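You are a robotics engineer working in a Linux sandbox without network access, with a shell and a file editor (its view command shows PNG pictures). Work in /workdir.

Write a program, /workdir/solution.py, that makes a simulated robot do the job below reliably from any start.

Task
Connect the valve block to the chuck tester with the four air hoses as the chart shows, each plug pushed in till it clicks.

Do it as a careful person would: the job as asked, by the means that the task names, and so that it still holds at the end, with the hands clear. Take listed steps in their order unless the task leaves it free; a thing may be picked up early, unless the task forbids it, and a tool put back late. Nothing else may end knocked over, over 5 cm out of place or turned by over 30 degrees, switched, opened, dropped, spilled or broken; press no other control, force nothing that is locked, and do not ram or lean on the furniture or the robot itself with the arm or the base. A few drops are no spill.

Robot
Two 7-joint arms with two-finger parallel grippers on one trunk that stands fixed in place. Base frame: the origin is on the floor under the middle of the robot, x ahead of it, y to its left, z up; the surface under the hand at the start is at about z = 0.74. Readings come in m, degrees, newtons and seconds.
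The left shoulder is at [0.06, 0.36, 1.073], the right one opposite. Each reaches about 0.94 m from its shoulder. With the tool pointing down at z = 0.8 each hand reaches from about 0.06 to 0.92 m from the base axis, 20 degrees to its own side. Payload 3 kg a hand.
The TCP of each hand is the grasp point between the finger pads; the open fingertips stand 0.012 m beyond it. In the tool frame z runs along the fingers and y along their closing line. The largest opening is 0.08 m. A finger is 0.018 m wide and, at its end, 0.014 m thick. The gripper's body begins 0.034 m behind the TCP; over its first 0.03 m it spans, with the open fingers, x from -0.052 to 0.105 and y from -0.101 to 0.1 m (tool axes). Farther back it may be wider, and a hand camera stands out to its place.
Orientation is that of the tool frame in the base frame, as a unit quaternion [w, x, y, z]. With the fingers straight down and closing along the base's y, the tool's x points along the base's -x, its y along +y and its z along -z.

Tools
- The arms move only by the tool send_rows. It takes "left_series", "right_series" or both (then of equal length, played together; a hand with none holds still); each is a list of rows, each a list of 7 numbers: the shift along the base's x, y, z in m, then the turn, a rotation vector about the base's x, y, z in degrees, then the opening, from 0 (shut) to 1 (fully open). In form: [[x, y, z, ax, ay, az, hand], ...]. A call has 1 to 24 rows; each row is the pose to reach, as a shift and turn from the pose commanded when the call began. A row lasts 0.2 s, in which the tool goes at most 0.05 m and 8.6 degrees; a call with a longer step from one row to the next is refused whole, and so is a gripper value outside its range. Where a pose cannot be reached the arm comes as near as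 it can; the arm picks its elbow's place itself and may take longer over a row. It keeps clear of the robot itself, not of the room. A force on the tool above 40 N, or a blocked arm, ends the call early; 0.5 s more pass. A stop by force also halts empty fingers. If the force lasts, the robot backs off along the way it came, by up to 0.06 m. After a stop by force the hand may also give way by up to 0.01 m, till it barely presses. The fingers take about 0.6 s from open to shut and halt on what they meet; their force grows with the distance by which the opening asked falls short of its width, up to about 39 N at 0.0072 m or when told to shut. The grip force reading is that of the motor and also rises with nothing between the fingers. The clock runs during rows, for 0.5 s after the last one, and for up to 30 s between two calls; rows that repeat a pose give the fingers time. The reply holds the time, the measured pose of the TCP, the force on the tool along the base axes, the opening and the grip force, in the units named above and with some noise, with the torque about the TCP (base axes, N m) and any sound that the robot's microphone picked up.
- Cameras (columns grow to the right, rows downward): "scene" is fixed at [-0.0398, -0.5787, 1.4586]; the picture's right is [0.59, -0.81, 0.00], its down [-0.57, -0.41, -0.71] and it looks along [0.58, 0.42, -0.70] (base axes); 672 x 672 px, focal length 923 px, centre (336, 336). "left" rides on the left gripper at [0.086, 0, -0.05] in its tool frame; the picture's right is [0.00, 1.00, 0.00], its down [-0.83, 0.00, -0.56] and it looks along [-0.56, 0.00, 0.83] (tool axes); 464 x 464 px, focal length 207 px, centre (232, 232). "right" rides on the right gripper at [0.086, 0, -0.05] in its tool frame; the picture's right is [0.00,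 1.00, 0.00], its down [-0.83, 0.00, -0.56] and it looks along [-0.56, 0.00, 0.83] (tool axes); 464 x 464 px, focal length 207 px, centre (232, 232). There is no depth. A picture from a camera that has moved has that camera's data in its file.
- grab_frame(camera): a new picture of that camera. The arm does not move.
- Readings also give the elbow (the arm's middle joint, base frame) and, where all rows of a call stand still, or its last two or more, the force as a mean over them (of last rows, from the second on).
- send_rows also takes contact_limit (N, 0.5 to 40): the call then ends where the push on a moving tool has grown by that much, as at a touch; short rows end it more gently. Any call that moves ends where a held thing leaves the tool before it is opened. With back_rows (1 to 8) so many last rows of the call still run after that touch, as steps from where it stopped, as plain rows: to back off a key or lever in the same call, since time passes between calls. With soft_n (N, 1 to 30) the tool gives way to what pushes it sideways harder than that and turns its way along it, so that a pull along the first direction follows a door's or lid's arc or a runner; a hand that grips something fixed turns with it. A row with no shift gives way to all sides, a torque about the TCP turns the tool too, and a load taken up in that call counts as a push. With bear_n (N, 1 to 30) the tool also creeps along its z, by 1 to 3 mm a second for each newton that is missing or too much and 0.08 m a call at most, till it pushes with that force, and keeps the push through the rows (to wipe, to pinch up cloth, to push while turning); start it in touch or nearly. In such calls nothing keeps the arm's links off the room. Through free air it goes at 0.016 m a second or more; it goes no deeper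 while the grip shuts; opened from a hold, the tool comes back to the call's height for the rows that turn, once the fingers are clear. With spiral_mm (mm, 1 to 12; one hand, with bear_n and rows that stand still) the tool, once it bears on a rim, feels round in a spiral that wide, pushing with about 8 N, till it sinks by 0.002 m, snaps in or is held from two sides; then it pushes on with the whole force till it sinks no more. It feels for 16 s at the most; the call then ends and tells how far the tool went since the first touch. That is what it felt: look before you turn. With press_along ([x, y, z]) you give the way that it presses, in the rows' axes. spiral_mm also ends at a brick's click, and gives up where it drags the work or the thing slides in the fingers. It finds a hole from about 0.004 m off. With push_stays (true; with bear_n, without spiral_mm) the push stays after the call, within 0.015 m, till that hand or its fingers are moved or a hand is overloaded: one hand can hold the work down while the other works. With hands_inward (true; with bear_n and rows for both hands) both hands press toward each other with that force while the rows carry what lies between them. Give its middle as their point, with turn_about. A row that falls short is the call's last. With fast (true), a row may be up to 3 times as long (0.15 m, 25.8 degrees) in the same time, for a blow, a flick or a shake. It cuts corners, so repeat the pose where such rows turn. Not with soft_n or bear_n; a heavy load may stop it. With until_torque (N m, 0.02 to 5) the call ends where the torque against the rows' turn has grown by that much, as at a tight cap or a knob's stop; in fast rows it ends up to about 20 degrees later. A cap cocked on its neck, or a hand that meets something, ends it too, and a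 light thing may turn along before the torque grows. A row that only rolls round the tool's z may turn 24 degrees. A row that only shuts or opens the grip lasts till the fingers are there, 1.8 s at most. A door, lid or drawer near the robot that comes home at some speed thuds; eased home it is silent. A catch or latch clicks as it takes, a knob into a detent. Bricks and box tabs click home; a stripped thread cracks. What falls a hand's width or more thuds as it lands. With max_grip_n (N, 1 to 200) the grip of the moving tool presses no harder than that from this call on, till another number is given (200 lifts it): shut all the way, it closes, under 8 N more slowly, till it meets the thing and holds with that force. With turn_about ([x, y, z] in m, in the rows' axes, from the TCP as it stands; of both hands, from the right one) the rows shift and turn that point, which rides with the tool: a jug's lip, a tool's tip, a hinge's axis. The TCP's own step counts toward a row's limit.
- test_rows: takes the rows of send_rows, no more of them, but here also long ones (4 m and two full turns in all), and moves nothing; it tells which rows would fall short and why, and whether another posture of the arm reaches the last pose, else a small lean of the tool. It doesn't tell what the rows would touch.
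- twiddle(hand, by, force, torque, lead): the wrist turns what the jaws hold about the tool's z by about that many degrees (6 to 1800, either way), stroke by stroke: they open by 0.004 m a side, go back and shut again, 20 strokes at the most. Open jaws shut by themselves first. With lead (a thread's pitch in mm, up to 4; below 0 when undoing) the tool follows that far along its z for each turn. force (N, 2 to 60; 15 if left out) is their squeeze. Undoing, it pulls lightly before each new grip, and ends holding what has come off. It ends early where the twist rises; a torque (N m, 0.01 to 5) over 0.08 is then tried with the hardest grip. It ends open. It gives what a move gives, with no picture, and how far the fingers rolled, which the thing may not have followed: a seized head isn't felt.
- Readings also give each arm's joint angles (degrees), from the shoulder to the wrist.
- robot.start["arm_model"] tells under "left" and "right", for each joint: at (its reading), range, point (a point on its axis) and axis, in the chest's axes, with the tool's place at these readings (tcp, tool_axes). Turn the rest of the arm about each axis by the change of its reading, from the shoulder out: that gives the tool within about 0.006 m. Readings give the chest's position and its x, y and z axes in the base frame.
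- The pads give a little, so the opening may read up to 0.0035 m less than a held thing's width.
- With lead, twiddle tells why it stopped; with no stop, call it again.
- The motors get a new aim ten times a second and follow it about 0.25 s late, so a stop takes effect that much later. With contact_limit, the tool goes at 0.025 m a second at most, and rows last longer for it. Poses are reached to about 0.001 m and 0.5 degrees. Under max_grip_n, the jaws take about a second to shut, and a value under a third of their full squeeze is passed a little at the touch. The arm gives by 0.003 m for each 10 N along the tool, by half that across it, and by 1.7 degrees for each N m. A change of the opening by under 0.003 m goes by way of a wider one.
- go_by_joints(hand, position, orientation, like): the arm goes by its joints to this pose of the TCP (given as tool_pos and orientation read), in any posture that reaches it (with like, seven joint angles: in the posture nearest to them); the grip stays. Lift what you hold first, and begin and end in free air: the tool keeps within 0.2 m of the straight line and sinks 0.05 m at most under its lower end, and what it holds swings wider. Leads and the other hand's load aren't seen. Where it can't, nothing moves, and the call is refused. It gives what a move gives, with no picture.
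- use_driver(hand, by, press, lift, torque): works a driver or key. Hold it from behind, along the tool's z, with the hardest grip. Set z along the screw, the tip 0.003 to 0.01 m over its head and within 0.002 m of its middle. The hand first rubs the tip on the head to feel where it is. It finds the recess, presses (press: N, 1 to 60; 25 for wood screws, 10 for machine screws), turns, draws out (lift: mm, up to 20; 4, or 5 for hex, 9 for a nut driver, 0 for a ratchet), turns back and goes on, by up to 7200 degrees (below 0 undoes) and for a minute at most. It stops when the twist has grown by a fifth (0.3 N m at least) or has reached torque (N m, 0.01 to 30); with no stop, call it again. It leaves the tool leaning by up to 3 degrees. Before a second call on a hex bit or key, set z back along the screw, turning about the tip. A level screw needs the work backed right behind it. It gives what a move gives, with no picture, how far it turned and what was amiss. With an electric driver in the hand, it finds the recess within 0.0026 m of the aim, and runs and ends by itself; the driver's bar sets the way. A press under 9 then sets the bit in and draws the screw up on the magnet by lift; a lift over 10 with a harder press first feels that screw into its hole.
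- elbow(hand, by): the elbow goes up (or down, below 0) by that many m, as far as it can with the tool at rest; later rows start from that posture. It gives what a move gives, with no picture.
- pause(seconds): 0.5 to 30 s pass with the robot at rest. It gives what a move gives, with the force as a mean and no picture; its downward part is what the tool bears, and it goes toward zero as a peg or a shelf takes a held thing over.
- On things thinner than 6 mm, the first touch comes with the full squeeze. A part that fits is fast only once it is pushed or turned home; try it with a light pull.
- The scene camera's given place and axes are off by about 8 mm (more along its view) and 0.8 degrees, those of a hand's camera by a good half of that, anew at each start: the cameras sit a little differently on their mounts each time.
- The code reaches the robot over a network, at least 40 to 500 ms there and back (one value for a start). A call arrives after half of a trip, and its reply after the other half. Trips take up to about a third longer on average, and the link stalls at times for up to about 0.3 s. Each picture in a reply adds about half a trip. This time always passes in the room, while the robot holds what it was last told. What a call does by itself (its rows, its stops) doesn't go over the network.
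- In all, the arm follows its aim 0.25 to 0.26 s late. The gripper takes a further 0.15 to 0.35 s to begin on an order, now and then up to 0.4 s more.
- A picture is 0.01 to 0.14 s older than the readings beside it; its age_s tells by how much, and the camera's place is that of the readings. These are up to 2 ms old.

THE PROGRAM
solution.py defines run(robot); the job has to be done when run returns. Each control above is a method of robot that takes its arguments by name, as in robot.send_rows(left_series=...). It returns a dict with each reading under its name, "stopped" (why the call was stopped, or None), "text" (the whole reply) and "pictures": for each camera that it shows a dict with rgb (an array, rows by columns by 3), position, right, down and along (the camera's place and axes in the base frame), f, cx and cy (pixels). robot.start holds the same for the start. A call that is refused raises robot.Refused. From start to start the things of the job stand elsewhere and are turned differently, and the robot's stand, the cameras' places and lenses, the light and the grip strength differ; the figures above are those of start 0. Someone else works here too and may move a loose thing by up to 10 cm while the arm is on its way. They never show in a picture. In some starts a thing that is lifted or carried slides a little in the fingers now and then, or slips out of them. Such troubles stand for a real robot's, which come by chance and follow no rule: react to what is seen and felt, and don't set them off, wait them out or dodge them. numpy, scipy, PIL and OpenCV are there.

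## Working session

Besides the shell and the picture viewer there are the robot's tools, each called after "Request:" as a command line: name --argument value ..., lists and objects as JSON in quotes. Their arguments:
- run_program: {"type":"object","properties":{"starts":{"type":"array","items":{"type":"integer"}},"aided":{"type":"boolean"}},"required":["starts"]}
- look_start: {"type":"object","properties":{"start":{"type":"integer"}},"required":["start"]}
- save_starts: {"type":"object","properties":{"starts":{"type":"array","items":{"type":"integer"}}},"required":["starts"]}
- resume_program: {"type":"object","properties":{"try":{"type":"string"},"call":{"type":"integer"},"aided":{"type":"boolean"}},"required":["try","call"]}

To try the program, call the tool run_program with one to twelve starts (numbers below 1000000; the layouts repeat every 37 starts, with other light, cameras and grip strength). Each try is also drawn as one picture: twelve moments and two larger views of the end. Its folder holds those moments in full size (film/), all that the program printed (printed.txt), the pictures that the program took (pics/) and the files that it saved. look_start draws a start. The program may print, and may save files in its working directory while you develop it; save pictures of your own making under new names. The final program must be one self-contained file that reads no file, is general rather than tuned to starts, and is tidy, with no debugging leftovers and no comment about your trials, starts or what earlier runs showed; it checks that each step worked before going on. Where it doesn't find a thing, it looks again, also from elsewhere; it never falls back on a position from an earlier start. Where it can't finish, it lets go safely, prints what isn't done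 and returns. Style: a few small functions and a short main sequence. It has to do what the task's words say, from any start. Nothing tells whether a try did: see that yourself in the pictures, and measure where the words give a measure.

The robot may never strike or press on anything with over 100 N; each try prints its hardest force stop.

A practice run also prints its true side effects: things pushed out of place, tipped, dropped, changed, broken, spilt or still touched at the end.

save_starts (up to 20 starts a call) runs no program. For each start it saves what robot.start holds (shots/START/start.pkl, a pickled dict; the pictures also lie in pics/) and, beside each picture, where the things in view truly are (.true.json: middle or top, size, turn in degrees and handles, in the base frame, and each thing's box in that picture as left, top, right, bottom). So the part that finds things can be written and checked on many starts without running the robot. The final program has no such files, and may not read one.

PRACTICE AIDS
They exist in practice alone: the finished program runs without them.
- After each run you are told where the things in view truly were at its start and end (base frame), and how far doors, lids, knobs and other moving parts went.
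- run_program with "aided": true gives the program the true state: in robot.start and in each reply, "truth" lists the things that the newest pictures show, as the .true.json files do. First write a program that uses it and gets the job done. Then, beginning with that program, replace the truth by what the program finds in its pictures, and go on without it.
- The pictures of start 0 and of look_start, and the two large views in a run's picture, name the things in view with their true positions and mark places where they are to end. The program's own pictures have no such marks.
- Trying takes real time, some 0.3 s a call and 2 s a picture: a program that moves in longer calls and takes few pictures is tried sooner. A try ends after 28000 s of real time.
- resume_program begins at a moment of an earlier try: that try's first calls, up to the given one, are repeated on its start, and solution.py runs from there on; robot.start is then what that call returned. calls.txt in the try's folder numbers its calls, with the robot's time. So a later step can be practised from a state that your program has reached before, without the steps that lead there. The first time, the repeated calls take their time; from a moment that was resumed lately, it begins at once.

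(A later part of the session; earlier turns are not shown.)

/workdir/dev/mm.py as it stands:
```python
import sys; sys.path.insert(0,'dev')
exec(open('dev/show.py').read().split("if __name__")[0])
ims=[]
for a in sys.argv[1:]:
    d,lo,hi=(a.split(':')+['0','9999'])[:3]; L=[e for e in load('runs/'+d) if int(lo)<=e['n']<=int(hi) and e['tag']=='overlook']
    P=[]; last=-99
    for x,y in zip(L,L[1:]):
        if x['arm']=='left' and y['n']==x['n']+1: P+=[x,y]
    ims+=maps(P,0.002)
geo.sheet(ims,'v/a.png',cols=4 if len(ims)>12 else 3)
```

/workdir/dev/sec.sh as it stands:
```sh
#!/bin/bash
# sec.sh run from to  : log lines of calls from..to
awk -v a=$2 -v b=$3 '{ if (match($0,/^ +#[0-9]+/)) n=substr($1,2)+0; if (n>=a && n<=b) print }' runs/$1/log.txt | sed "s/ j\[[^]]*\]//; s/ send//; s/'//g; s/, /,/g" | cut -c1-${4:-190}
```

Request:
run_program --starts '[202,205,208,211,214,217,220,223,226,229,232,235]'

```text
start 202: the program ran to its end; ended at 575 s after 248 calls; force stops 0; side effects: none; picture: runs/034_start202/film.png
truly, at the start (base frame, m): red air hose middle [0.524, -0.174, 0.744]; red hose plug middle [0.56, 0.064, 0.748], turned -176.0 degrees; red hose plug middle [0.447, -0.405, 0.748], turned 141.0 degrees; blue air hose middle [0.314, -0.104, 0.744]; blue hose plug middle [0.32, 0.142, 0.748], turned -168.0 degrees; blue hose plug middle [0.306, -0.349, 0.748], turned -172.0 degrees; yellow air hose middle [0.497, -0.026, 0.745]; yellow hose plug middle [0.488, 0.219, 0.748], turned -168.0 degrees; yellow hose plug middle [0.506, -0.272, 0.749], turned -88.0 degrees; green air hose middle [0.358, -0.073, 0.744]; green hose plug middle [0.356, 0.173, 0.748], turned -168.0 degrees; green hose plug middle [0.361,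 -0.318, 0.748], turned -167.0 degrees; hose chart middle [0.802, -0.149, 0.873], turned -88.0 degrees; brass height sleeve middle [0.49, -0.56, 0.794], turned -90.0 degrees
truly, at the end (base frame, m): red air hose middle [0.454, -0.042, 0.769]; red hose plug middle [0.56, 0.11, 0.785], turned -148.0 degrees; red hose plug middle [0.561, -0.19, 0.785], turned 100.0 degrees; blue air hose middle [0.453, -0.081, 0.77]; blue hose plug middle [0.56, 0.07, 0.785], turned -89.0 degrees; blue hose plug middle [0.561, -0.23, 0.785], turned 79.0 degrees; yellow air hose middle [0.435, -0.046, 0.761]; yellow hose plug middle [0.56, 0.03, 0.785], turned 31.0 degrees; yellow hose plug middle [0.56, -0.11, 0.785], turned -93.0 degrees; green air hose middle [0.434, -0.085, 0.77]; green hose plug middle [0.56, -0.01, 0.785], turned -174.0 degrees; green hose plug middle [0.561, -0.15, 0.785], turned 85.0 degrees; brass height sleeve middle [0.49, -0.56, 0.794], turned -90.0 degrees; round anvil middle [0.37, -0.56, 0.757], turned -90.0 degrees; anvil holder middle [0.37, -0.56, 0.747], turned -90.0 degrees; hose chart middle [0.802, -0.149, 0.873], turned -88.0 degrees
All eight plugs have clicked in and are seen home.
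~yR J ~rL J yL yR (22:13,-0) rR (22:14,2) J rL J gR J gL bR bL

start 205: the program ran to its end; ended at 679 s after 329 calls; force stops 0; side effects: none; picture: runs/034_start205/film.png
truly, at the start (base frame, m): red air hose middle [0.469, -0.077, 0.744]; red hose plug middle [0.451, 0.168, 0.748], turned -163.0 degrees; red hose plug middle [0.486, -0.322, 0.748], turned -159.0 degrees; blue air hose middle [0.347, -0.047, 0.744]; blue hose plug middle [0.322, 0.197, 0.748], turned -161.0 degrees; blue hose plug middle [0.372, -0.291, 0.748], turned -164.0 degrees; yellow air hose middle [0.594, 0.046, 0.744]; yellow hose plug middle [0.593, 0.291, 0.748], turned -161.0 degrees; yellow hose plug middle [0.595, -0.2, 0.748], turned -161.0 degrees; green air hose middle [0.55, -0.104, 0.744]; green hose plug middle [0.573, 0.141, 0.748], turned -173.0 degrees; green hose plug middle [0.527, -0.348, 0.748], turned -173.0 degrees; hose chart middle [0.828, -0.071, 0.873], turned -87.0 degrees
truly, at the end (base frame, m): red air hose middle [0.503, 0.007, 0.763]; red hose plug middle [0.61, 0.16, 0.785], turned 84.0 degrees; red hose plug middle [0.61, -0.14, 0.785], turned -173.0 degrees; blue air hose middle [0.504, -0.028, 0.766]; blue hose plug middle [0.61, 0.12, 0.785], turned -90.0 degrees; blue hose plug middle [0.61, -0.18, 0.785], turned -91.0 degrees; yellow air hose middle [0.494, 0.027, 0.761]; yellow hose plug middle [0.61, 0.08, 0.785], turned 88.0 degrees; yellow hose plug middle [0.61, -0.06, 0.785], turned 92.0 degrees; green air hose middle [0.484, -0.034, 0.767]; green hose plug middle [0.61, 0.04, 0.785], turned 119.0 degrees; green hose plug middle [0.61, -0.1, 0.785], turned 105.0 degrees; brass height sleeve middle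 [0.54, -0.51, 0.794], turned -90.0 degrees; round anvil middle [0.42, -0.51, 0.757], turned -90.0 degrees; anvil holder middle [0.42, -0.51, 0.747], turned -90.0 degrees; hose chart middle [0.828, -0.071, 0.873], turned -87.0 degrees
All eight plugs have clicked in and are seen home.
~gL J ~yL J ~yR J ~yR J yR+60 !pick_up@105 yL !carry@121 yL yR+10 bR J bL gR rR gL+15 (22:28,1) (30:0,0) !push_in@272 gL rL J

start 208: the program ran to its end; ended at 594 s after 269 calls; force stops 0; side effects: none; picture: runs/034_start208/film.png
truly, at the start (base frame, m): red air hose middle [0.464, -0.099, 0.744]; red hose plug middle [0.462, 0.147, 0.748], turned -166.0 degrees; red hose plug middle [0.465, -0.344, 0.748], turned -163.0 degrees; blue air hose middle [0.355, -0.038, 0.744]; blue hose plug middle [0.385, 0.206, 0.748], turned -174.0 degrees; blue hose plug middle [0.324, -0.281, 0.748], turned -177.0 degrees; yellow air hose middle [0.551, -0.104, 0.745]; yellow hose plug middle [0.535, 0.138, 0.748], turned 44.0 degrees; yellow hose plug middle [0.621, -0.334, 0.748], turned -152.0 degrees; green air hose middle [0.539, -0.181, 0.75]; green hose plug middle [0.542, 0.065, 0.748], turned -180.0 degrees; green hose plug middle [0.53, -0.426, 0.748], turned -4.0 degrees; brass height sleeve middle [0.54, -0.56, 0.794], turned -90.0 degrees; round anvil middle [0.42, -0.56, 0.757], turned -90.0 degrees; anvil holder middle [0.42, -0.56, 0.747], turned -90.0 degrees; hose chart middle [0.848, -0.122, 0.873], turned -97.0 degrees
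truly, at the end (base frame, m): red air hose middle [0.508, -0.05, 0.763]; red hose plug middle [0.61, 0.11, 0.785], turned 57.0 degrees; red hose plug middle [0.611, -0.19, 0.785], turned -129.0 degrees; blue air hose middle [0.504, -0.071, 0.773]; blue hose plug middle [0.61, 0.07, 0.785], turned -86.0 degrees; blue hose plug middle [0.611, -0.23, 0.785], turned 112.0 degrees; yellow air hose middle [0.485, -0.053, 0.762]; yellow hose plug middle [0.61, 0.03, 0.785], turned -89.0 degrees; yellow hose plug middle [0.611, -0.11, 0.785], turned -93.0 degrees; green air hose middle [0.486, -0.069, 0.764]; green hose plug middle [0.61, -0.01, 0.785], turned 85.0 degrees; green hose plug middle [0.61, -0.15, 0.785], turned 91.0 degrees; brass height sleeve middle [0.54, -0.56, 0.794], turned -90.0 degrees; round anvil middle [0.42, -0.56, 0.757], turned -90.0 degrees; anvil holder middle [0.42, -0.56, 0.747], turned -90.0 degrees; hose chart middle [0.848, -0.122, 0.873], turned -97.0 degrees
All eight plugs have clicked in and are seen home.
~yL J ~gL ~yR J gR yR rR !carry@133 J bR J yL gL rL bL rR

start 211: the program ran to its end; ended at 578 s after 261 calls; force stops 0; side effects: none; picture: runs/034_start211/film.png
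truly, at the start (base frame, m): red air hose middle [0.549, -0.139, 0.744]; red hose plug middle [0.556, 0.107, 0.748], turned -169.0 degrees; red hose plug middle [0.541, -0.384, 0.748], turned -165.0 degrees; blue air hose middle [0.328, -0.212, 0.744]; blue hose plug middle [0.334, 0.033, 0.748], turned -168.0 degrees; blue hose plug middle [0.323, -0.458, 0.748], turned -172.0 degrees; yellow air hose middle [0.493, -0.23, 0.744]; yellow hose plug middle [0.485, 0.015, 0.748], turned -159.0 degrees; yellow hose plug middle [0.5, -0.476, 0.748], turned -160.0 degrees; green air hose middle [0.419, -0.176, 0.744]; green hose plug middle [0.446, 0.068, 0.748], turned -174.0 degrees; green hose plug middle [0.391, -0.42, 0.748], turned -173.0 degrees; brass height sleeve middle [0.49, -0.66, 0.794], turned -90.0 degrees; hose chart middle [0.788, -0.21, 0.873], turned -80.0 degrees; round anvil middle [0.37, -0.66, 0.757], turned -90.0 degrees; anvil holder middle [0.37, -0.66, 0.747], turned -90.0 degrees
truly, at the end (base frame, m): red air hose middle [0.455, -0.142, 0.763]; red hose plug middle [0.56, 0.01, 0.785], turned 85.0 degrees; red hose plug middle [0.561, -0.29, 0.785], turned -62.0 degrees; blue air hose middle [0.453, -0.182, 0.771]; blue hose plug middle [0.56, -0.03, 0.785], turned 112.0 degrees; blue hose plug middle [0.561, -0.33, 0.785], turned 89.0 degrees; yellow air hose middle [0.435, -0.146, 0.762]; yellow hose plug middle [0.56, -0.07, 0.785], turned 151.0 degrees; yellow hose plug middle [0.56, -0.21, 0.785], turned -126.0 degrees; green air hose middle [0.434, -0.185, 0.77]; green hose plug middle [0.561, -0.11, 0.785], turned 78.0 degrees; green hose plug middle [0.561, -0.25, 0.785], turned 91.0 degrees; brass height sleeve middle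 [0.49, -0.66, 0.794], turned -90.0 degrees; round anvil middle [0.37, -0.66, 0.757], turned -90.0 degrees; anvil holder middle [0.37, -0.66, 0.747], turned -90.0 degrees; hose chart middle [0.788, -0.21, 0.873], turned -80.0 degrees
All eight plugs have clicked in and are seen home.
J ~yL J ~rR J ~rL J yR J rL+30 rR J gL+30 yL gR J bR bL

start 214: the program ran to its end; ended at 665 s after 312 calls; force stops 0; side effects: none; picture: runs/034_start214/film.png
truly, at the start (base frame, m): red air hose middle [0.435, -0.002, 0.745]; red hose plug middle [0.435, 0.241, 0.748], turned -175.0 degrees; red hose plug middle [0.504, -0.23, 0.749], turned -59.0 degrees; blue air hose middle [0.32, -0.036, 0.744]; blue hose plug middle [0.319, 0.21, 0.748], turned -167.0 degrees; blue hose plug middle [0.321, -0.281, 0.748], turned -170.0 degrees; yellow air hose middle [0.488, -0.068, 0.744]; yellow hose plug middle [0.489, 0.178, 0.748], turned 173.0 degrees; yellow hose plug middle [0.485, -0.313, 0.748], turned -161.0 degrees; green air hose middle [0.437, -0.134, 0.744]; green hose plug middle [0.477, 0.107, 0.748], turned 53.0 degrees; green hose plug middle [0.404, -0.375, 0.748], turned -168.0 degrees; brass height sleeve middle [0.49, -0.56, 0.794], turned -90.0 degrees; round anvil middle [0.37, -0.56, 0.757], turned -90.0 degrees; anvil holder middle [0.37, -0.56, 0.747], turned -90.0 degrees; hose chart middle [0.772, -0.078, 0.873], turned -83.0 degrees
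truly, at the end (base frame, m): red air hose middle [0.453, -0.039, 0.764]; red hose plug middle [0.56, 0.11, 0.785], turned -90.0 degrees; red hose plug middle [0.56, -0.189, 0.785], turned -91.0 degrees; blue air hose middle [0.456, -0.08, 0.763]; blue hose plug middle [0.56, 0.07, 0.785], turned -16.0 degrees; blue hose plug middle [0.561, -0.23, 0.785], turned -121.0 degrees; yellow air hose middle [0.435, -0.049, 0.764]; yellow hose plug middle [0.56, 0.03, 0.785], turned -63.0 degrees; yellow hose plug middle [0.56, -0.11, 0.785], turned 7.0 degrees; green air hose middle [0.435, -0.085, 0.764]; green hose plug middle [0.56, -0.01, 0.785], turned 74.0 degrees; green hose plug middle [0.56, -0.15, 0.785], turned 58.0 degrees; brass height sleeve middle [0.49, -0.56, 0.794], turned -90.0 degrees; round anvil middle [0.37, -0.56, 0.757], turned -90.0 degrees; anvil holder middle [0.37, -0.56, 0.747], turned -90.0 degrees; hose chart middle [0.772, -0.078, 0.873], turned -83.0 degrees
All eight plugs have clicked in and are seen home.
~gL J ~rR J rL yL J bL !check_hold@123 bL bR J gL gR+10 rR-20 !connect@226 rR !check_hold@246 ^rR rR J yR

start 217: the program ran to its end; ended at 590 s after 276 calls; force stops 0; side effects: none; picture: runs/034_start217/film.png
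truly, at the start (base frame, m): red air hose middle [0.494, -0.121, 0.746]; red hose plug middle [0.444, 0.12, 0.748], turned 164.0 degrees; red hose plug middle [0.533, -0.363, 0.748], turned 159.0 degrees; blue air hose middle [0.335, -0.1, 0.744]; blue hose plug middle [0.34, 0.146, 0.748], turned -168.0 degrees; blue hose plug middle [0.33, -0.345, 0.748], turned -172.0 degrees; yellow air hose middle [0.483, -0.113, 0.744]; yellow hose plug middle [0.524, 0.127, 0.748], turned 176.0 degrees; yellow hose plug middle [0.449, -0.354, 0.748], turned -178.0 degrees; green air hose middle [0.392, -0.034, 0.744]; green hose plug middle [0.409, 0.211, 0.748], turned -172.0 degrees; green hose plug middle [0.375, -0.279, 0.748], turned -171.0 degrees; hose chart middle [0.752, -0.081, 0.873], turned -91.0 degrees; brass height sleeve middle [0.49, -0.56, 0.794], turned -90.0 degrees
truly, at the end (base frame, m): red air hose middle [0.454, -0.044, 0.765]; red hose plug middle [0.56, 0.11, 0.785], turned -89.0 degrees; red hose plug middle [0.56, -0.19, 0.785], turned -163.0 degrees; blue air hose middle [0.453, -0.082, 0.77]; blue hose plug middle [0.56, 0.07, 0.785], turned -122.0 degrees; blue hose plug middle [0.561, -0.23, 0.785], turned 97.0 degrees; yellow air hose middle [0.435, -0.039, 0.761]; yellow hose plug middle [0.56, 0.03, 0.785], turned 66.0 degrees; yellow hose plug middle [0.56, -0.11, 0.785], turned 91.0 degrees; green air hose middle [0.434, -0.084, 0.77]; green hose plug middle [0.56, -0.01, 0.785], turned -119.0 degrees; green hose plug middle [0.56, -0.15, 0.785], turned 153.0 degrees; brass height sleeve middle [0.49, -0.56, 0.794], turned -90.0 degrees; round anvil middle [0.37, -0.56, 0.757], turned -90.0 degrees; anvil holder middle [0.37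, -0.56, 0.747], turned -90.0 degrees; hose chart middle [0.752, -0.081, 0.873], turned -91.0 degrees
All eight plugs have clicked in and are seen home.
~rL J ~yL J ~rR J rR+40 yR-20 J yL gR bR !check_hold@179 J bR J gL+5 rL J bL

start 220: the program ran to its end; ended at 689 s after 288 calls; force stops 0; side effects: none; picture: runs/034_start220/film.png
truly, at the start (base frame, m): red air hose middle [0.589, -0.077, 0.744]; red hose plug middle [0.59, 0.169, 0.748], turned -167.0 degrees; red hose plug middle [0.587, -0.322, 0.748], turned -164.0 degrees; blue air hose middle [0.42, -0.218, 0.744]; blue hose plug middle [0.401, 0.027, 0.748], turned 159.0 degrees; blue hose plug middle [0.444, -0.462, 0.748], turned 151.0 degrees; yellow air hose middle [0.526, -0.11, 0.744]; yellow hose plug middle [0.513, 0.135, 0.748], turned -158.0 degrees; yellow hose plug middle [0.538, -0.355, 0.748], turned -159.0 degrees; green air hose middle [0.437, -0.141, 0.744]; green hose plug middle [0.419, 0.104, 0.748], turned 164.0 degrees; green hose plug middle [0.449, -0.386, 0.748], turned 155.0 degrees; brass height sleeve middle [0.54, -0.61, 0.794], turned -90.0 degrees; round anvil middle [0.42, -0.61, 0.757], turned -90.0 degrees; hose chart middle [0.873, -0.206, 0.873], turned -91.0 degrees; anvil holder middle [0.42, -0.61, 0.747], turned -90.0 degrees
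truly, at the end (base frame, m): red air hose middle [0.505, -0.092, 0.764]; red hose plug middle [0.61, 0.06, 0.785], turned 63.0 degrees; red hose plug middle [0.611, -0.24, 0.785], turned -11.0 degrees; blue air hose middle [0.505, -0.13, 0.766]; blue hose plug middle [0.61, 0.02, 0.785], turned 71.0 degrees; blue hose plug middle [0.611, -0.28, 0.785], turned -123.0 degrees; yellow air hose middle [0.484, -0.094, 0.764]; yellow hose plug middle [0.61, -0.02, 0.785], turned -72.0 degrees; yellow hose plug middle [0.611, -0.16, 0.785], turned -99.0 degrees; green air hose middle [0.485, -0.137, 0.763]; green hose plug middle [0.61, -0.06, 0.785], turned -21.0 degrees; green hose plug middle [0.611, -0.2, 0.785], turned 75.0 degrees; brass height sleeve middle [0.54, -0.61, 0.794], turned -90.0 degrees; round anvil middle [0.42, -0.61, 0.757], turned -90.0 degrees; anvil holder middle [0.42, -0.61, 0.747], turned -90.0 degrees; hose chart middle [0.873, -0.206, 0.873], turned -91.0 degrees
All eight plugs have clicked in and are seen home.
~rR J ~rL J ~rR J rL+15 yL gL+15 bL bR+25 J rR+50 (22:27,-1) (30:0,1) !push_in@208 rR J gR+25 yR J

start 223: the program ran to its end; ended at 660 s after 290 calls; force stops 0; side effects: none; picture: runs/034_start223/film.png
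truly, at the start (base frame, m): red air hose middle [0.542, 0.041, 0.744]; red hose plug middle [0.52, 0.286, 0.748], turned -162.0 degrees; red hose plug middle [0.564, -0.203, 0.748], turned -158.0 degrees; blue air hose middle [0.326, -0.037, 0.744]; blue hose plug middle [0.297, 0.207, 0.748], turned -160.0 degrees; blue hose plug middle [0.355, -0.28, 0.748], turned -163.0 degrees; yellow air hose middle [0.485, 0.017, 0.744]; yellow hose plug middle [0.451, 0.26, 0.748], turned -153.0 degrees; yellow hose plug middle [0.518, -0.227, 0.748], turned -154.0 degrees; green air hose middle [0.378, 0.094, 0.744]; green hose plug middle [0.354, 0.339, 0.748], turned -162.0 degrees; green hose plug middle [0.401, -0.15, 0.748], turned -162.0 degrees; hose chart middle [0.812, 0.025, 0.873], turned -86.0 degrees; brass height sleeve middle [0.49, -0.46, 0.794], turned -90.0 degrees
truly, at the end (base frame, m): red air hose middle [0.455, 0.058, 0.762]; red hose plug middle [0.56, 0.21, 0.785], turned -88.0 degrees; red hose plug middle [0.56, -0.09, 0.785], turned -91.0 degrees; blue air hose middle [0.453, 0.017, 0.776]; blue hose plug middle [0.56, 0.17, 0.785], turned -1.0 degrees; blue hose plug middle [0.56, -0.13, 0.785], turned 82.0 degrees; yellow air hose middle [0.435, 0.052, 0.762]; yellow hose plug middle [0.56, 0.13, 0.785], turned -46.0 degrees; yellow hose plug middle [0.56, -0.01, 0.785], turned 154.0 degrees; green air hose middle [0.442, -0.001, 0.767]; green hose plug middle [0.56, 0.09, 0.785], turned -75.0 degrees; green hose plug middle [0.56, -0.05, 0.785], turned 91.0 degrees; brass height sleeve middle [0.49, -0.46, 0.794], turned -90.0 degrees; round anvil middle [0.37, -0.46, 0.757], turned -90.0 degrees; anvil holder middle [0.37, -0.46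, 0.747], turned -90.0 degrees
All eight plugs have clicked in and are seen home.
~yR J ~rL J ~rR J rL+5 J yL gL J bL yR+5 rR gR J bR (22:11,5) (30:1,3) (30:2,7) (30:-4,5) !push_in@256 bR

start 226: the program ran to its end; ended at 466 s after 242 calls; force stops 0; side effects: none; picture: runs/034_start226/film.png
truly, at the start (base frame, m): red air hose middle [0.573, -0.091, 0.745]; red hose plug middle [0.545, 0.153, 0.754], turned 20.0 degrees; red hose plug middle [0.598, -0.335, 0.748], turned -177.0 degrees; blue air hose middle [0.4, -0.124, 0.744]; blue hose plug middle [0.396, 0.122, 0.748], turned -165.0 degrees; blue hose plug middle [0.404, -0.369, 0.748], turned -158.0 degrees; yellow air hose middle [0.544, 0.051, 0.744]; yellow hose plug middle [0.535, 0.296, 0.748], turned -159.0 degrees; yellow hose plug middle [0.552, -0.194, 0.748], turned -155.0 degrees; green air hose middle [0.414, 0.028, 0.744]; green hose plug middle [0.392, 0.273, 0.748], turned -169.0 degrees; green hose plug middle [0.434, -0.216, 0.748], turned -160.0 degrees; hose chart middle [0.851, -0.025, 0.873], turned -91.0 degrees; brass height sleeve middle [0.54, -0.51, 0.794], turned -90.0 degrees
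truly, at the end (base frame, m): red air hose middle [0.505, 0.008, 0.766]; red hose plug middle [0.61, 0.16, 0.785], turned -89.0 degrees; red hose plug middle [0.61, -0.14, 0.785], turned 105.0 degrees; blue air hose middle [0.503, -0.033, 0.769]; blue hose plug middle [0.61, 0.12, 0.785], turned -90.0 degrees; blue hose plug middle [0.61, -0.18, 0.785], turned 80.0 degrees; yellow air hose middle [0.485, 0.006, 0.762]; yellow hose plug middle [0.61, 0.08, 0.785], turned 61.0 degrees; yellow hose plug middle [0.61, -0.06, 0.785], turned -91.0 degrees; green air hose middle [0.484, -0.034, 0.769]; green hose plug middle [0.61, 0.04, 0.785], turned -87.0 degrees; green hose plug middle [0.61, -0.1, 0.785], turned -84.0 degrees; brass height sleeve middle [0.54, -0.51, 0.794], turned -90.0 degrees; round anvil middle [0.42, -0.51, 0.757], turned -90.0 degrees; anvil holder middle [0.42, -0.51, 0.747], turned -90.0 degrees
All eight plugs have clicked in and are seen home.
~rL J ~yR J rR yL rL yR gR J bR gL J bL

start 229: the program ran to its end; ended at 788 s after 365 calls; force stops 0; side effects: none; picture: runs/034_start229/film.png
truly, at the start (base frame, m): red air hose middle [0.533, -0.082, 0.747]; red hose plug middle [0.612, 0.149, 0.748], turned -179.0 degrees; red hose plug middle [0.471, -0.316, 0.748], turned 11.0 degrees; blue air hose middle [0.337, -0.06, 0.744]; blue hose plug middle [0.347, 0.185, 0.748], turned -169.0 degrees; blue hose plug middle [0.326, -0.306, 0.748], turned -173.0 degrees; yellow air hose middle [0.574, -0.089, 0.744]; yellow hose plug middle [0.52, 0.15, 0.748], turned -156.0 degrees; yellow hose plug middle [0.602, -0.332, 0.748], turned -156.0 degrees; green air hose middle [0.498, 0.004, 0.747]; green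 hose plug middle [0.454, 0.242, 0.748], turned 17.0 degrees; green hose plug middle [0.468, -0.235, 0.748], turned 161.0 degrees; brass height sleeve middle [0.54, -0.56, 0.794], turned -90.0 degrees; round anvil middle [0.42, -0.56, 0.757], turned -90.0 degrees; anvil holder middle [0.42, -0.56, 0.747], turned -90.0 degrees; hose chart middle [0.848, -0.102, 0.873], turned -88.0 degrees
truly, at the end (base frame, m): red air hose middle [0.504, -0.047, 0.769]; red hose plug middle [0.61, 0.11, 0.785], turned -89.0 degrees; red hose plug middle [0.61, -0.189, 0.785], turned 138.0 degrees; blue air hose middle [0.504, -0.078, 0.77]; blue hose plug middle [0.61, 0.07, 0.785], turned -91.0 degrees; blue hose plug middle [0.61, -0.229, 0.785], turned -98.0 degrees; yellow air hose middle [0.485, -0.046, 0.763]; yellow hose plug middle [0.61, 0.03, 0.785], turned -89.0 degrees; yellow hose plug middle [0.611, -0.11, 0.785], turned -113.0 degrees; green air hose middle [0.484, -0.072, 0.767]; green hose plug middle [0.61, -0.01, 0.785], turned -91.0 degrees; green hose plug middle [0.611, -0.15, 0.785], turned -90.0 degrees; brass height sleeve middle [0.54, -0.56, 0.794], turned -90.0 degrees; round anvil middle [0.42, -0.56, 0.757], turned -90.0 degrees; anvil holder middle [0.42, -0.56, 0.747], turned -90.0 degrees; hose chart middle [0.848, -0.102, 0.873], turned -88.0 degrees
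All eight plugs have clicked in and are seen home.
~yL J ~yR J ~rL J yR bR J rR yL rL gL gR !pick_up@215 gR !pick_up@223 ^gR !draw_out@233 J gR+5 !pick_up@244 gR+10 !pick_up@252 ^gR !draw_out@262 gR+5 (22:12,-1) bL !pick_up@301 J ^bL bL

start 232: the program ran to its end; ended at 557 s after 252 calls; force stops 0; side effects: none; picture: runs/034_start232/film.png
truly, at the start (base frame, m): red air hose middle [0.651, 0.018, 0.744]; red hose plug middle [0.658, 0.263, 0.748], turned -169.0 degrees; red hose plug middle [0.643, -0.228, 0.748], turned -165.0 degrees; blue air hose middle [0.451, -0.091, 0.744]; blue hose plug middle [0.414, 0.152, 0.748], turned -158.0 degrees; blue hose plug middle [0.487, -0.334, 0.748], turned -161.0 degrees; yellow air hose middle [0.546, -0.065, 0.745]; yellow hose plug middle [0.56, 0.18, 0.748], turned 151.0 degrees; yellow hose plug middle [0.51, -0.307, 0.749], turned -105.0 degrees; green air hose middle [0.487, -0.098, 0.744]; green hose plug middle [0.488, 0.141, 0.748], turned 158.0 degrees; green hose plug middle [0.582, -0.311, 0.748], turned -161.0 degrees; brass height sleeve middle [0.59, -0.51, 0.794], turned -90.0 degrees; round anvil middle [0.47, -0.51, 0.757], turned -90.0 degrees; anvil holder middle [0.47, -0.51, 0.747], turned -90.0 degrees; hose chart middle [0.887, -0.099, 0.873], turned -92.0 degrees
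truly, at the end (base frame, m): red air hose middle [0.555, 0.008, 0.763]; red hose plug middle [0.66, 0.16, 0.785], turned -66.0 degrees; red hose plug middle [0.66, -0.14, 0.785], turned -92.0 degrees; blue air hose middle [0.553, -0.032, 0.774]; blue hose plug middle [0.66, 0.12, 0.785], turned -94.0 degrees; blue hose plug middle [0.66, -0.18, 0.785], turned -98.0 degrees; yellow air hose middle [0.535, 0.004, 0.763]; yellow hose plug middle [0.66, 0.08, 0.785], turned 76.0 degrees; yellow hose plug middle [0.66, -0.06, 0.785], turned 109.0 degrees; green air hose middle [0.535, -0.038, 0.766]; green hose plug middle [0.66, 0.04, 0.785], turned 138.0 degrees; green hose plug middle [0.66, -0.1, 0.785], turned 102.0 degrees; brass height sleeve middle [0.59, -0.51, 0.794], turned -90.0 degrees; round anvil middle [0.47, -0.51, 0.757], turned -90.0 degrees; anvil holder middle [0.47, -0.51, 0.747], turned -90.0 degrees; hose chart middle [0.887, -0.099, 0.873], turned -92.0 degrees
All eight plugs have clicked in and are seen home.
~yL J ~rR J ~rL J rL rR yR (22:12,1) gR yL bR gL bL

start 235: the program ran to its end; ended at 490 s after 255 calls; force stops 0; side effects: none; picture: runs/034_start235/film.png
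truly, at the start (base frame, m): red air hose middle [0.491, -0.21, 0.744]; red hose plug middle [0.564, 0.024, 0.748], turned 160.0 degrees; red hose plug middle [0.409, -0.441, 0.748], turned 154.0 degrees; blue air hose middle [0.28, -0.081, 0.744]; blue hose plug middle [0.274, 0.164, 0.748], turned -165.0 degrees; blue hose plug middle [0.287, -0.327, 0.748], turned -169.0 degrees; yellow air hose middle [0.48, -0.063, 0.745]; yellow hose plug middle [0.475, 0.181, 0.748], turned -22.0 degrees; yellow hose plug middle [0.542, -0.297, 0.748], turned -68.0 degrees; green air hose middle [0.36, -0.119, 0.744]; green hose plug middle [0.353, 0.126, 0.748], turned -166.0 degrees; green hose plug middle [0.368, -0.365, 0.748], turned -165.0 degrees; brass height sleeve middle [0.49, -0.61, 0.794], turned -90.0 degrees; hose chart middle [0.776, -0.136, 0.873], turned -103.0 degrees; round anvil middle [0.37, -0.61, 0.757], turned -90.0 degrees
truly, at the end (base frame, m): red air hose middle [0.456, -0.092, 0.763]; red hose plug middle [0.56, 0.06, 0.785], turned -91.0 degrees; red hose plug middle [0.561, -0.24, 0.785], turned -32.0 degrees; blue air hose middle [0.453, -0.13, 0.774]; blue hose plug middle [0.56, 0.02, 0.785], turned 51.0 degrees; blue hose plug middle [0.561, -0.28, 0.785], turned -90.0 degrees; yellow air hose middle [0.435, -0.097, 0.763]; yellow hose plug middle [0.56, -0.02, 0.785], turned 77.0 degrees; yellow hose plug middle [0.56, -0.16, 0.785], turned -91.0 degrees; green air hose middle [0.435, -0.137, 0.766]; green hose plug middle [0.561, -0.06, 0.785], turned 35.0 degrees; green hose plug middle [0.561, -0.2, 0.785], turned 108.0 degrees; brass height sleeve middle [0.49, -0.61, 0.794], turned -90.0 degrees; round anvil middle [0.37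, -0.61, 0.757], turned -90.0 degrees; anvil holder middle [0.37, -0.61, 0.747], turned -90.0 degrees; hose chart middle [0.776, -0.136, 0.873], turned -103.0 degrees
All eight plugs have clicked in and are seen home.
~yR J ~rL J ~yR yL yR+30 J rR J rL gR J gL bL bR
```

```bash
cd /workdir && grep -vE "^   #|effort|gap|held|^overlook" runs/034_start229/log.txt | cut -c1-150 | sed -n '/connect @20[0-9]/,$p' | grep -v "^connect\|!! connect\|^carry\|^push_in" | head -50; python dev/mm.py 034_start229:185:330
```

```text
(no output)
```

```bash
cd /workdir && grep -vE "^   #|effort|gap|held|^overlook" runs/034_start229/log.txt | cut -c1-130 | grep -v "^connect\|!! connect\|^carry\|^push_in" | tail -42
```

```text
pick_up @170 left red [-131.3, 154.5] h59 s0.92
   landing 0.0 0
    bL[-306, 179]h124s0.91 gL[-208, 323]h87s0.94 gR[-132, -141]h285s0.94
pick_up @191 left green [-208.2, 323.0] h87 s0.94
   landing 0.0 0
    bL[-345, 137]h134s0.63 gR[-121, -137]h295s0.91
pick_up @212 right green [-120.7, -137.5] h295 s0.91
   landing 1.49 0
!! pick_up: other hoses lie too close to the plug
    bL[-344, 137]h134s0.65 gR[-120, -138]h295s0.92
pick_up @220 right green [-120.4, -138.0] h295 s0.92
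   landing 1.53 0
!! pick_up: other hoses lie too close to the plug
    bL[-344, 137]h134s0.65 gR[-121, -138]h296s0.90
draw_out @228 right green [-120.5, -137.6] h296 s0.90
!! draw_out: the fingers did not get the hose
    bL[-345, 136]h135s0.64 gR[-118, -138]h297s0.89
pick_up @241 right green [-118.3, -138.0] h297 s0.89
   landing 1.29 5
!! pick_up: other hoses lie too close to the plug
    bL[-344, 137]h134s0.64 gR[-118, -138]h296s0.88
pick_up @249 right green [-118.3, -138.0] h296 s0.88
   landing 1.54 10
!! pick_up: other hoses lie too close to the plug
    bL[-345, 137]h135s0.64 gR[-118, -138]h296s0.88
draw_out @257 right green [-118.2, -137.8] h296 s0.88
!! draw_out: the fingers did not get the hose
    bL[-344, 137]h133s0.66 gR[-115, -141]h297s0.90
pick_up @269 right green [-115.5, -141.1] h297 s0.90
   landing 1.36 5
    bL[-344, 136]h136s0.63
pick_up @292 left blue [-344.4, 135.7] h136 s0.63
   landing 0.0 0
!! pick_up: the fingers did not get the plug
    bL[-330, 116]h0.0s0.00
draw_out @327 left blue [-330.0, 116.0] h0.0 s0.00
lay_aside @332 left 
    bL[-169, 238]h81s0.97
pick_up @344 left blue [-168.9, 238.4] h81 s0.97
   landing 0.0 0
    
SUMMARY ~yL J ~yR J ~rL J yR bR J rR yL rL gL gR !pick_up@215 gR !pick_up@223 ^gR !draw_out@233 J gR+5 !pick_up@244 gR+10 !pick_up
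```

View /workdir/v/a.png

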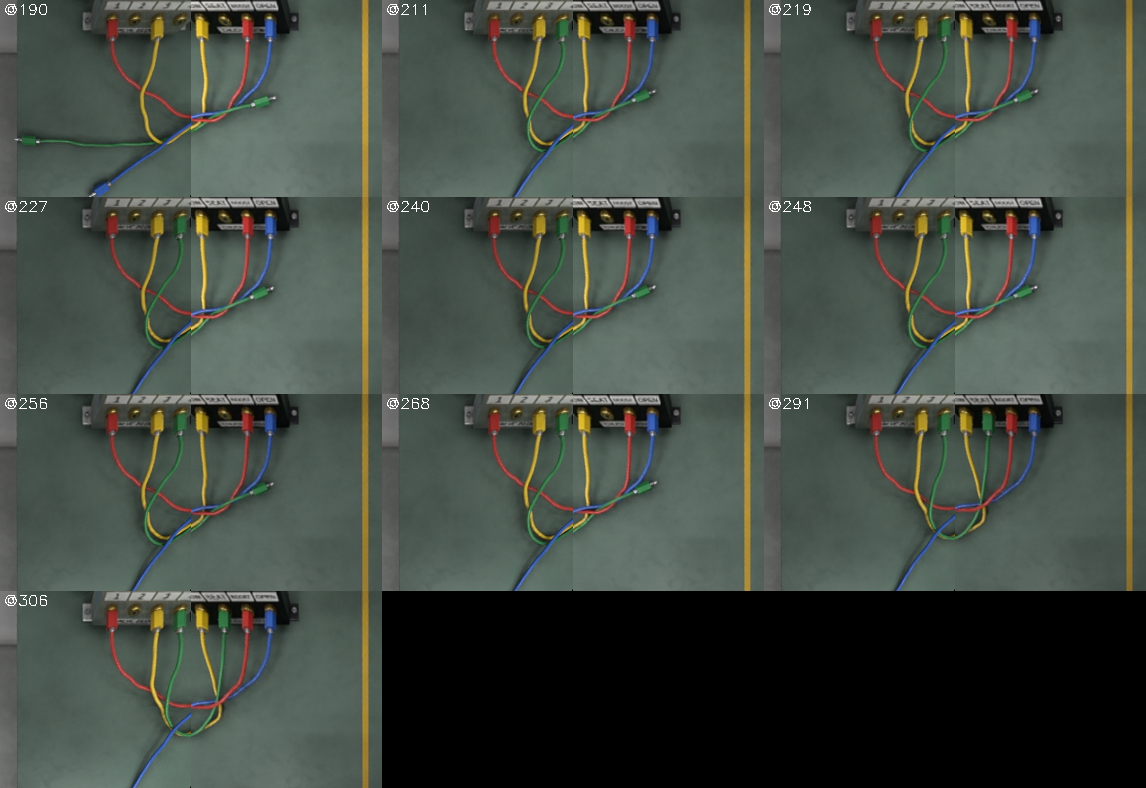

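```bash
cd /workdir && dev/sec.sh 032_start203 83 93 330 | grep -v effort; grep -l "passed its limit" runs/02[46]_*/log.txt runs/03[234]_*/log.txt; grep -h -B1 "passed its limit" runs/02[46]_*/log.txt | sed "s/ j\[[^]]*\]//; s/ send//; s/'//g; s/, /,/g" | cut -c1-170; grep -A3 "^ *89\b\|^89" runs/032_start203/calls.txt | cut -c1-400 | head
```

```text
   #84 t184.3 r n1 pos[474.1,-371.9,831.9] e[0.1,1.8,0.7] F[0.1,-0.7,0.1] M[0.03,-0.01,0.04] w0.0246   
   #85 t185.5 r n2 pos[475.9,-373.6,782.3] e[1.9,0.1,0.1] F[0.2,0.6,1.1] M[0.0,0.01,0.0] w0.0246   
   #86 t186.6 r n1 pos[475.8,-373.7,782.4] e[1.8,-0.0,0.2] F[0.0,-0.2,-0.5] M[-0.01,-0.02,0.0] w0.0246   
   #87 t189.3 r n9 pos[473.5,-375.1,755.5] e[0.5,-1.4,-0.5] F[-0.5,-0.8,0.1] M[-0.01,-0.02,0.0] w0.0246 {contact_limit: 5}  
   #88 t191.1 r n3 pos[473.6,-375.3,755.6] e[0.6,-1.6,-0.4] F[0.7,-0.9,0.1] M[-0.01,-0.02,0.04] w0.0171   
   held [1.5,-0.0,8.6]
   #89 t192.5 r n4 pos[474.1,-373.8,769.4] e[1.1,-0.1,-31.6] F[0.5,0.4,-0.7] M[0.01,0.0,0.04] w0.0171   stopped in row 3 (right hand): the force on the tool passed its limit 
!! connect: the right hand did not reach [ 0.473 -0.374  0.801]
lay_aside @89 right 
   #90 t194.8 r n7 pos[473.6,-373.8,802.3] e[-0.5,0.0,1.1] F[-1.0,-0.2,-0.8] M[-0.02,0.0,0.01] w0.0171 {contact_limit: 6}  
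   #91 t197.1 r n6 pos[490.8,-353.6,802.6] e[-0.3,-0.1,1.4] F[0.3,0.1,0.1] M[-0.01,-0.04,0.01] w0.0171 {contact_limit: 6}  
   #92 t198.2 r n1 pos[491.0,-353.9,786.2] e[-0.1,-0.4,0.0] F[0.4,0.6,-0.3] M[-0.02,0.0,0.01] w0.0171   
   #93 t199.3 r n1 pos[491.0,-354.0,786.0] e[-0.1,-0.5,-0.2] F[-0.7,-1.2,0.3] M[0.01,0.03,0.02] w0.0171   
runs/024_start54/log.txt
runs/032_start203/log.txt
   #162 t295.1 r n1 pos[360.8,-307.4,783.7] e[0.8,-0.1,1.5] F[0.4,0.4,0.1] w0.0243   
   #163 t297.8 r n9 pos[359.7,-308.5,754.7] e[0.1,-1.3,-0.7] F[0.2,-0.3,-0.1] w0.0243 {contact_limit: 5}  stopped in row 9 (right hand): the force on the tool passed its 
89 192.5 s send_rows
90 194.8 s send_rows
91 197.1 s send_rows
92 198.2 s send_rows
```

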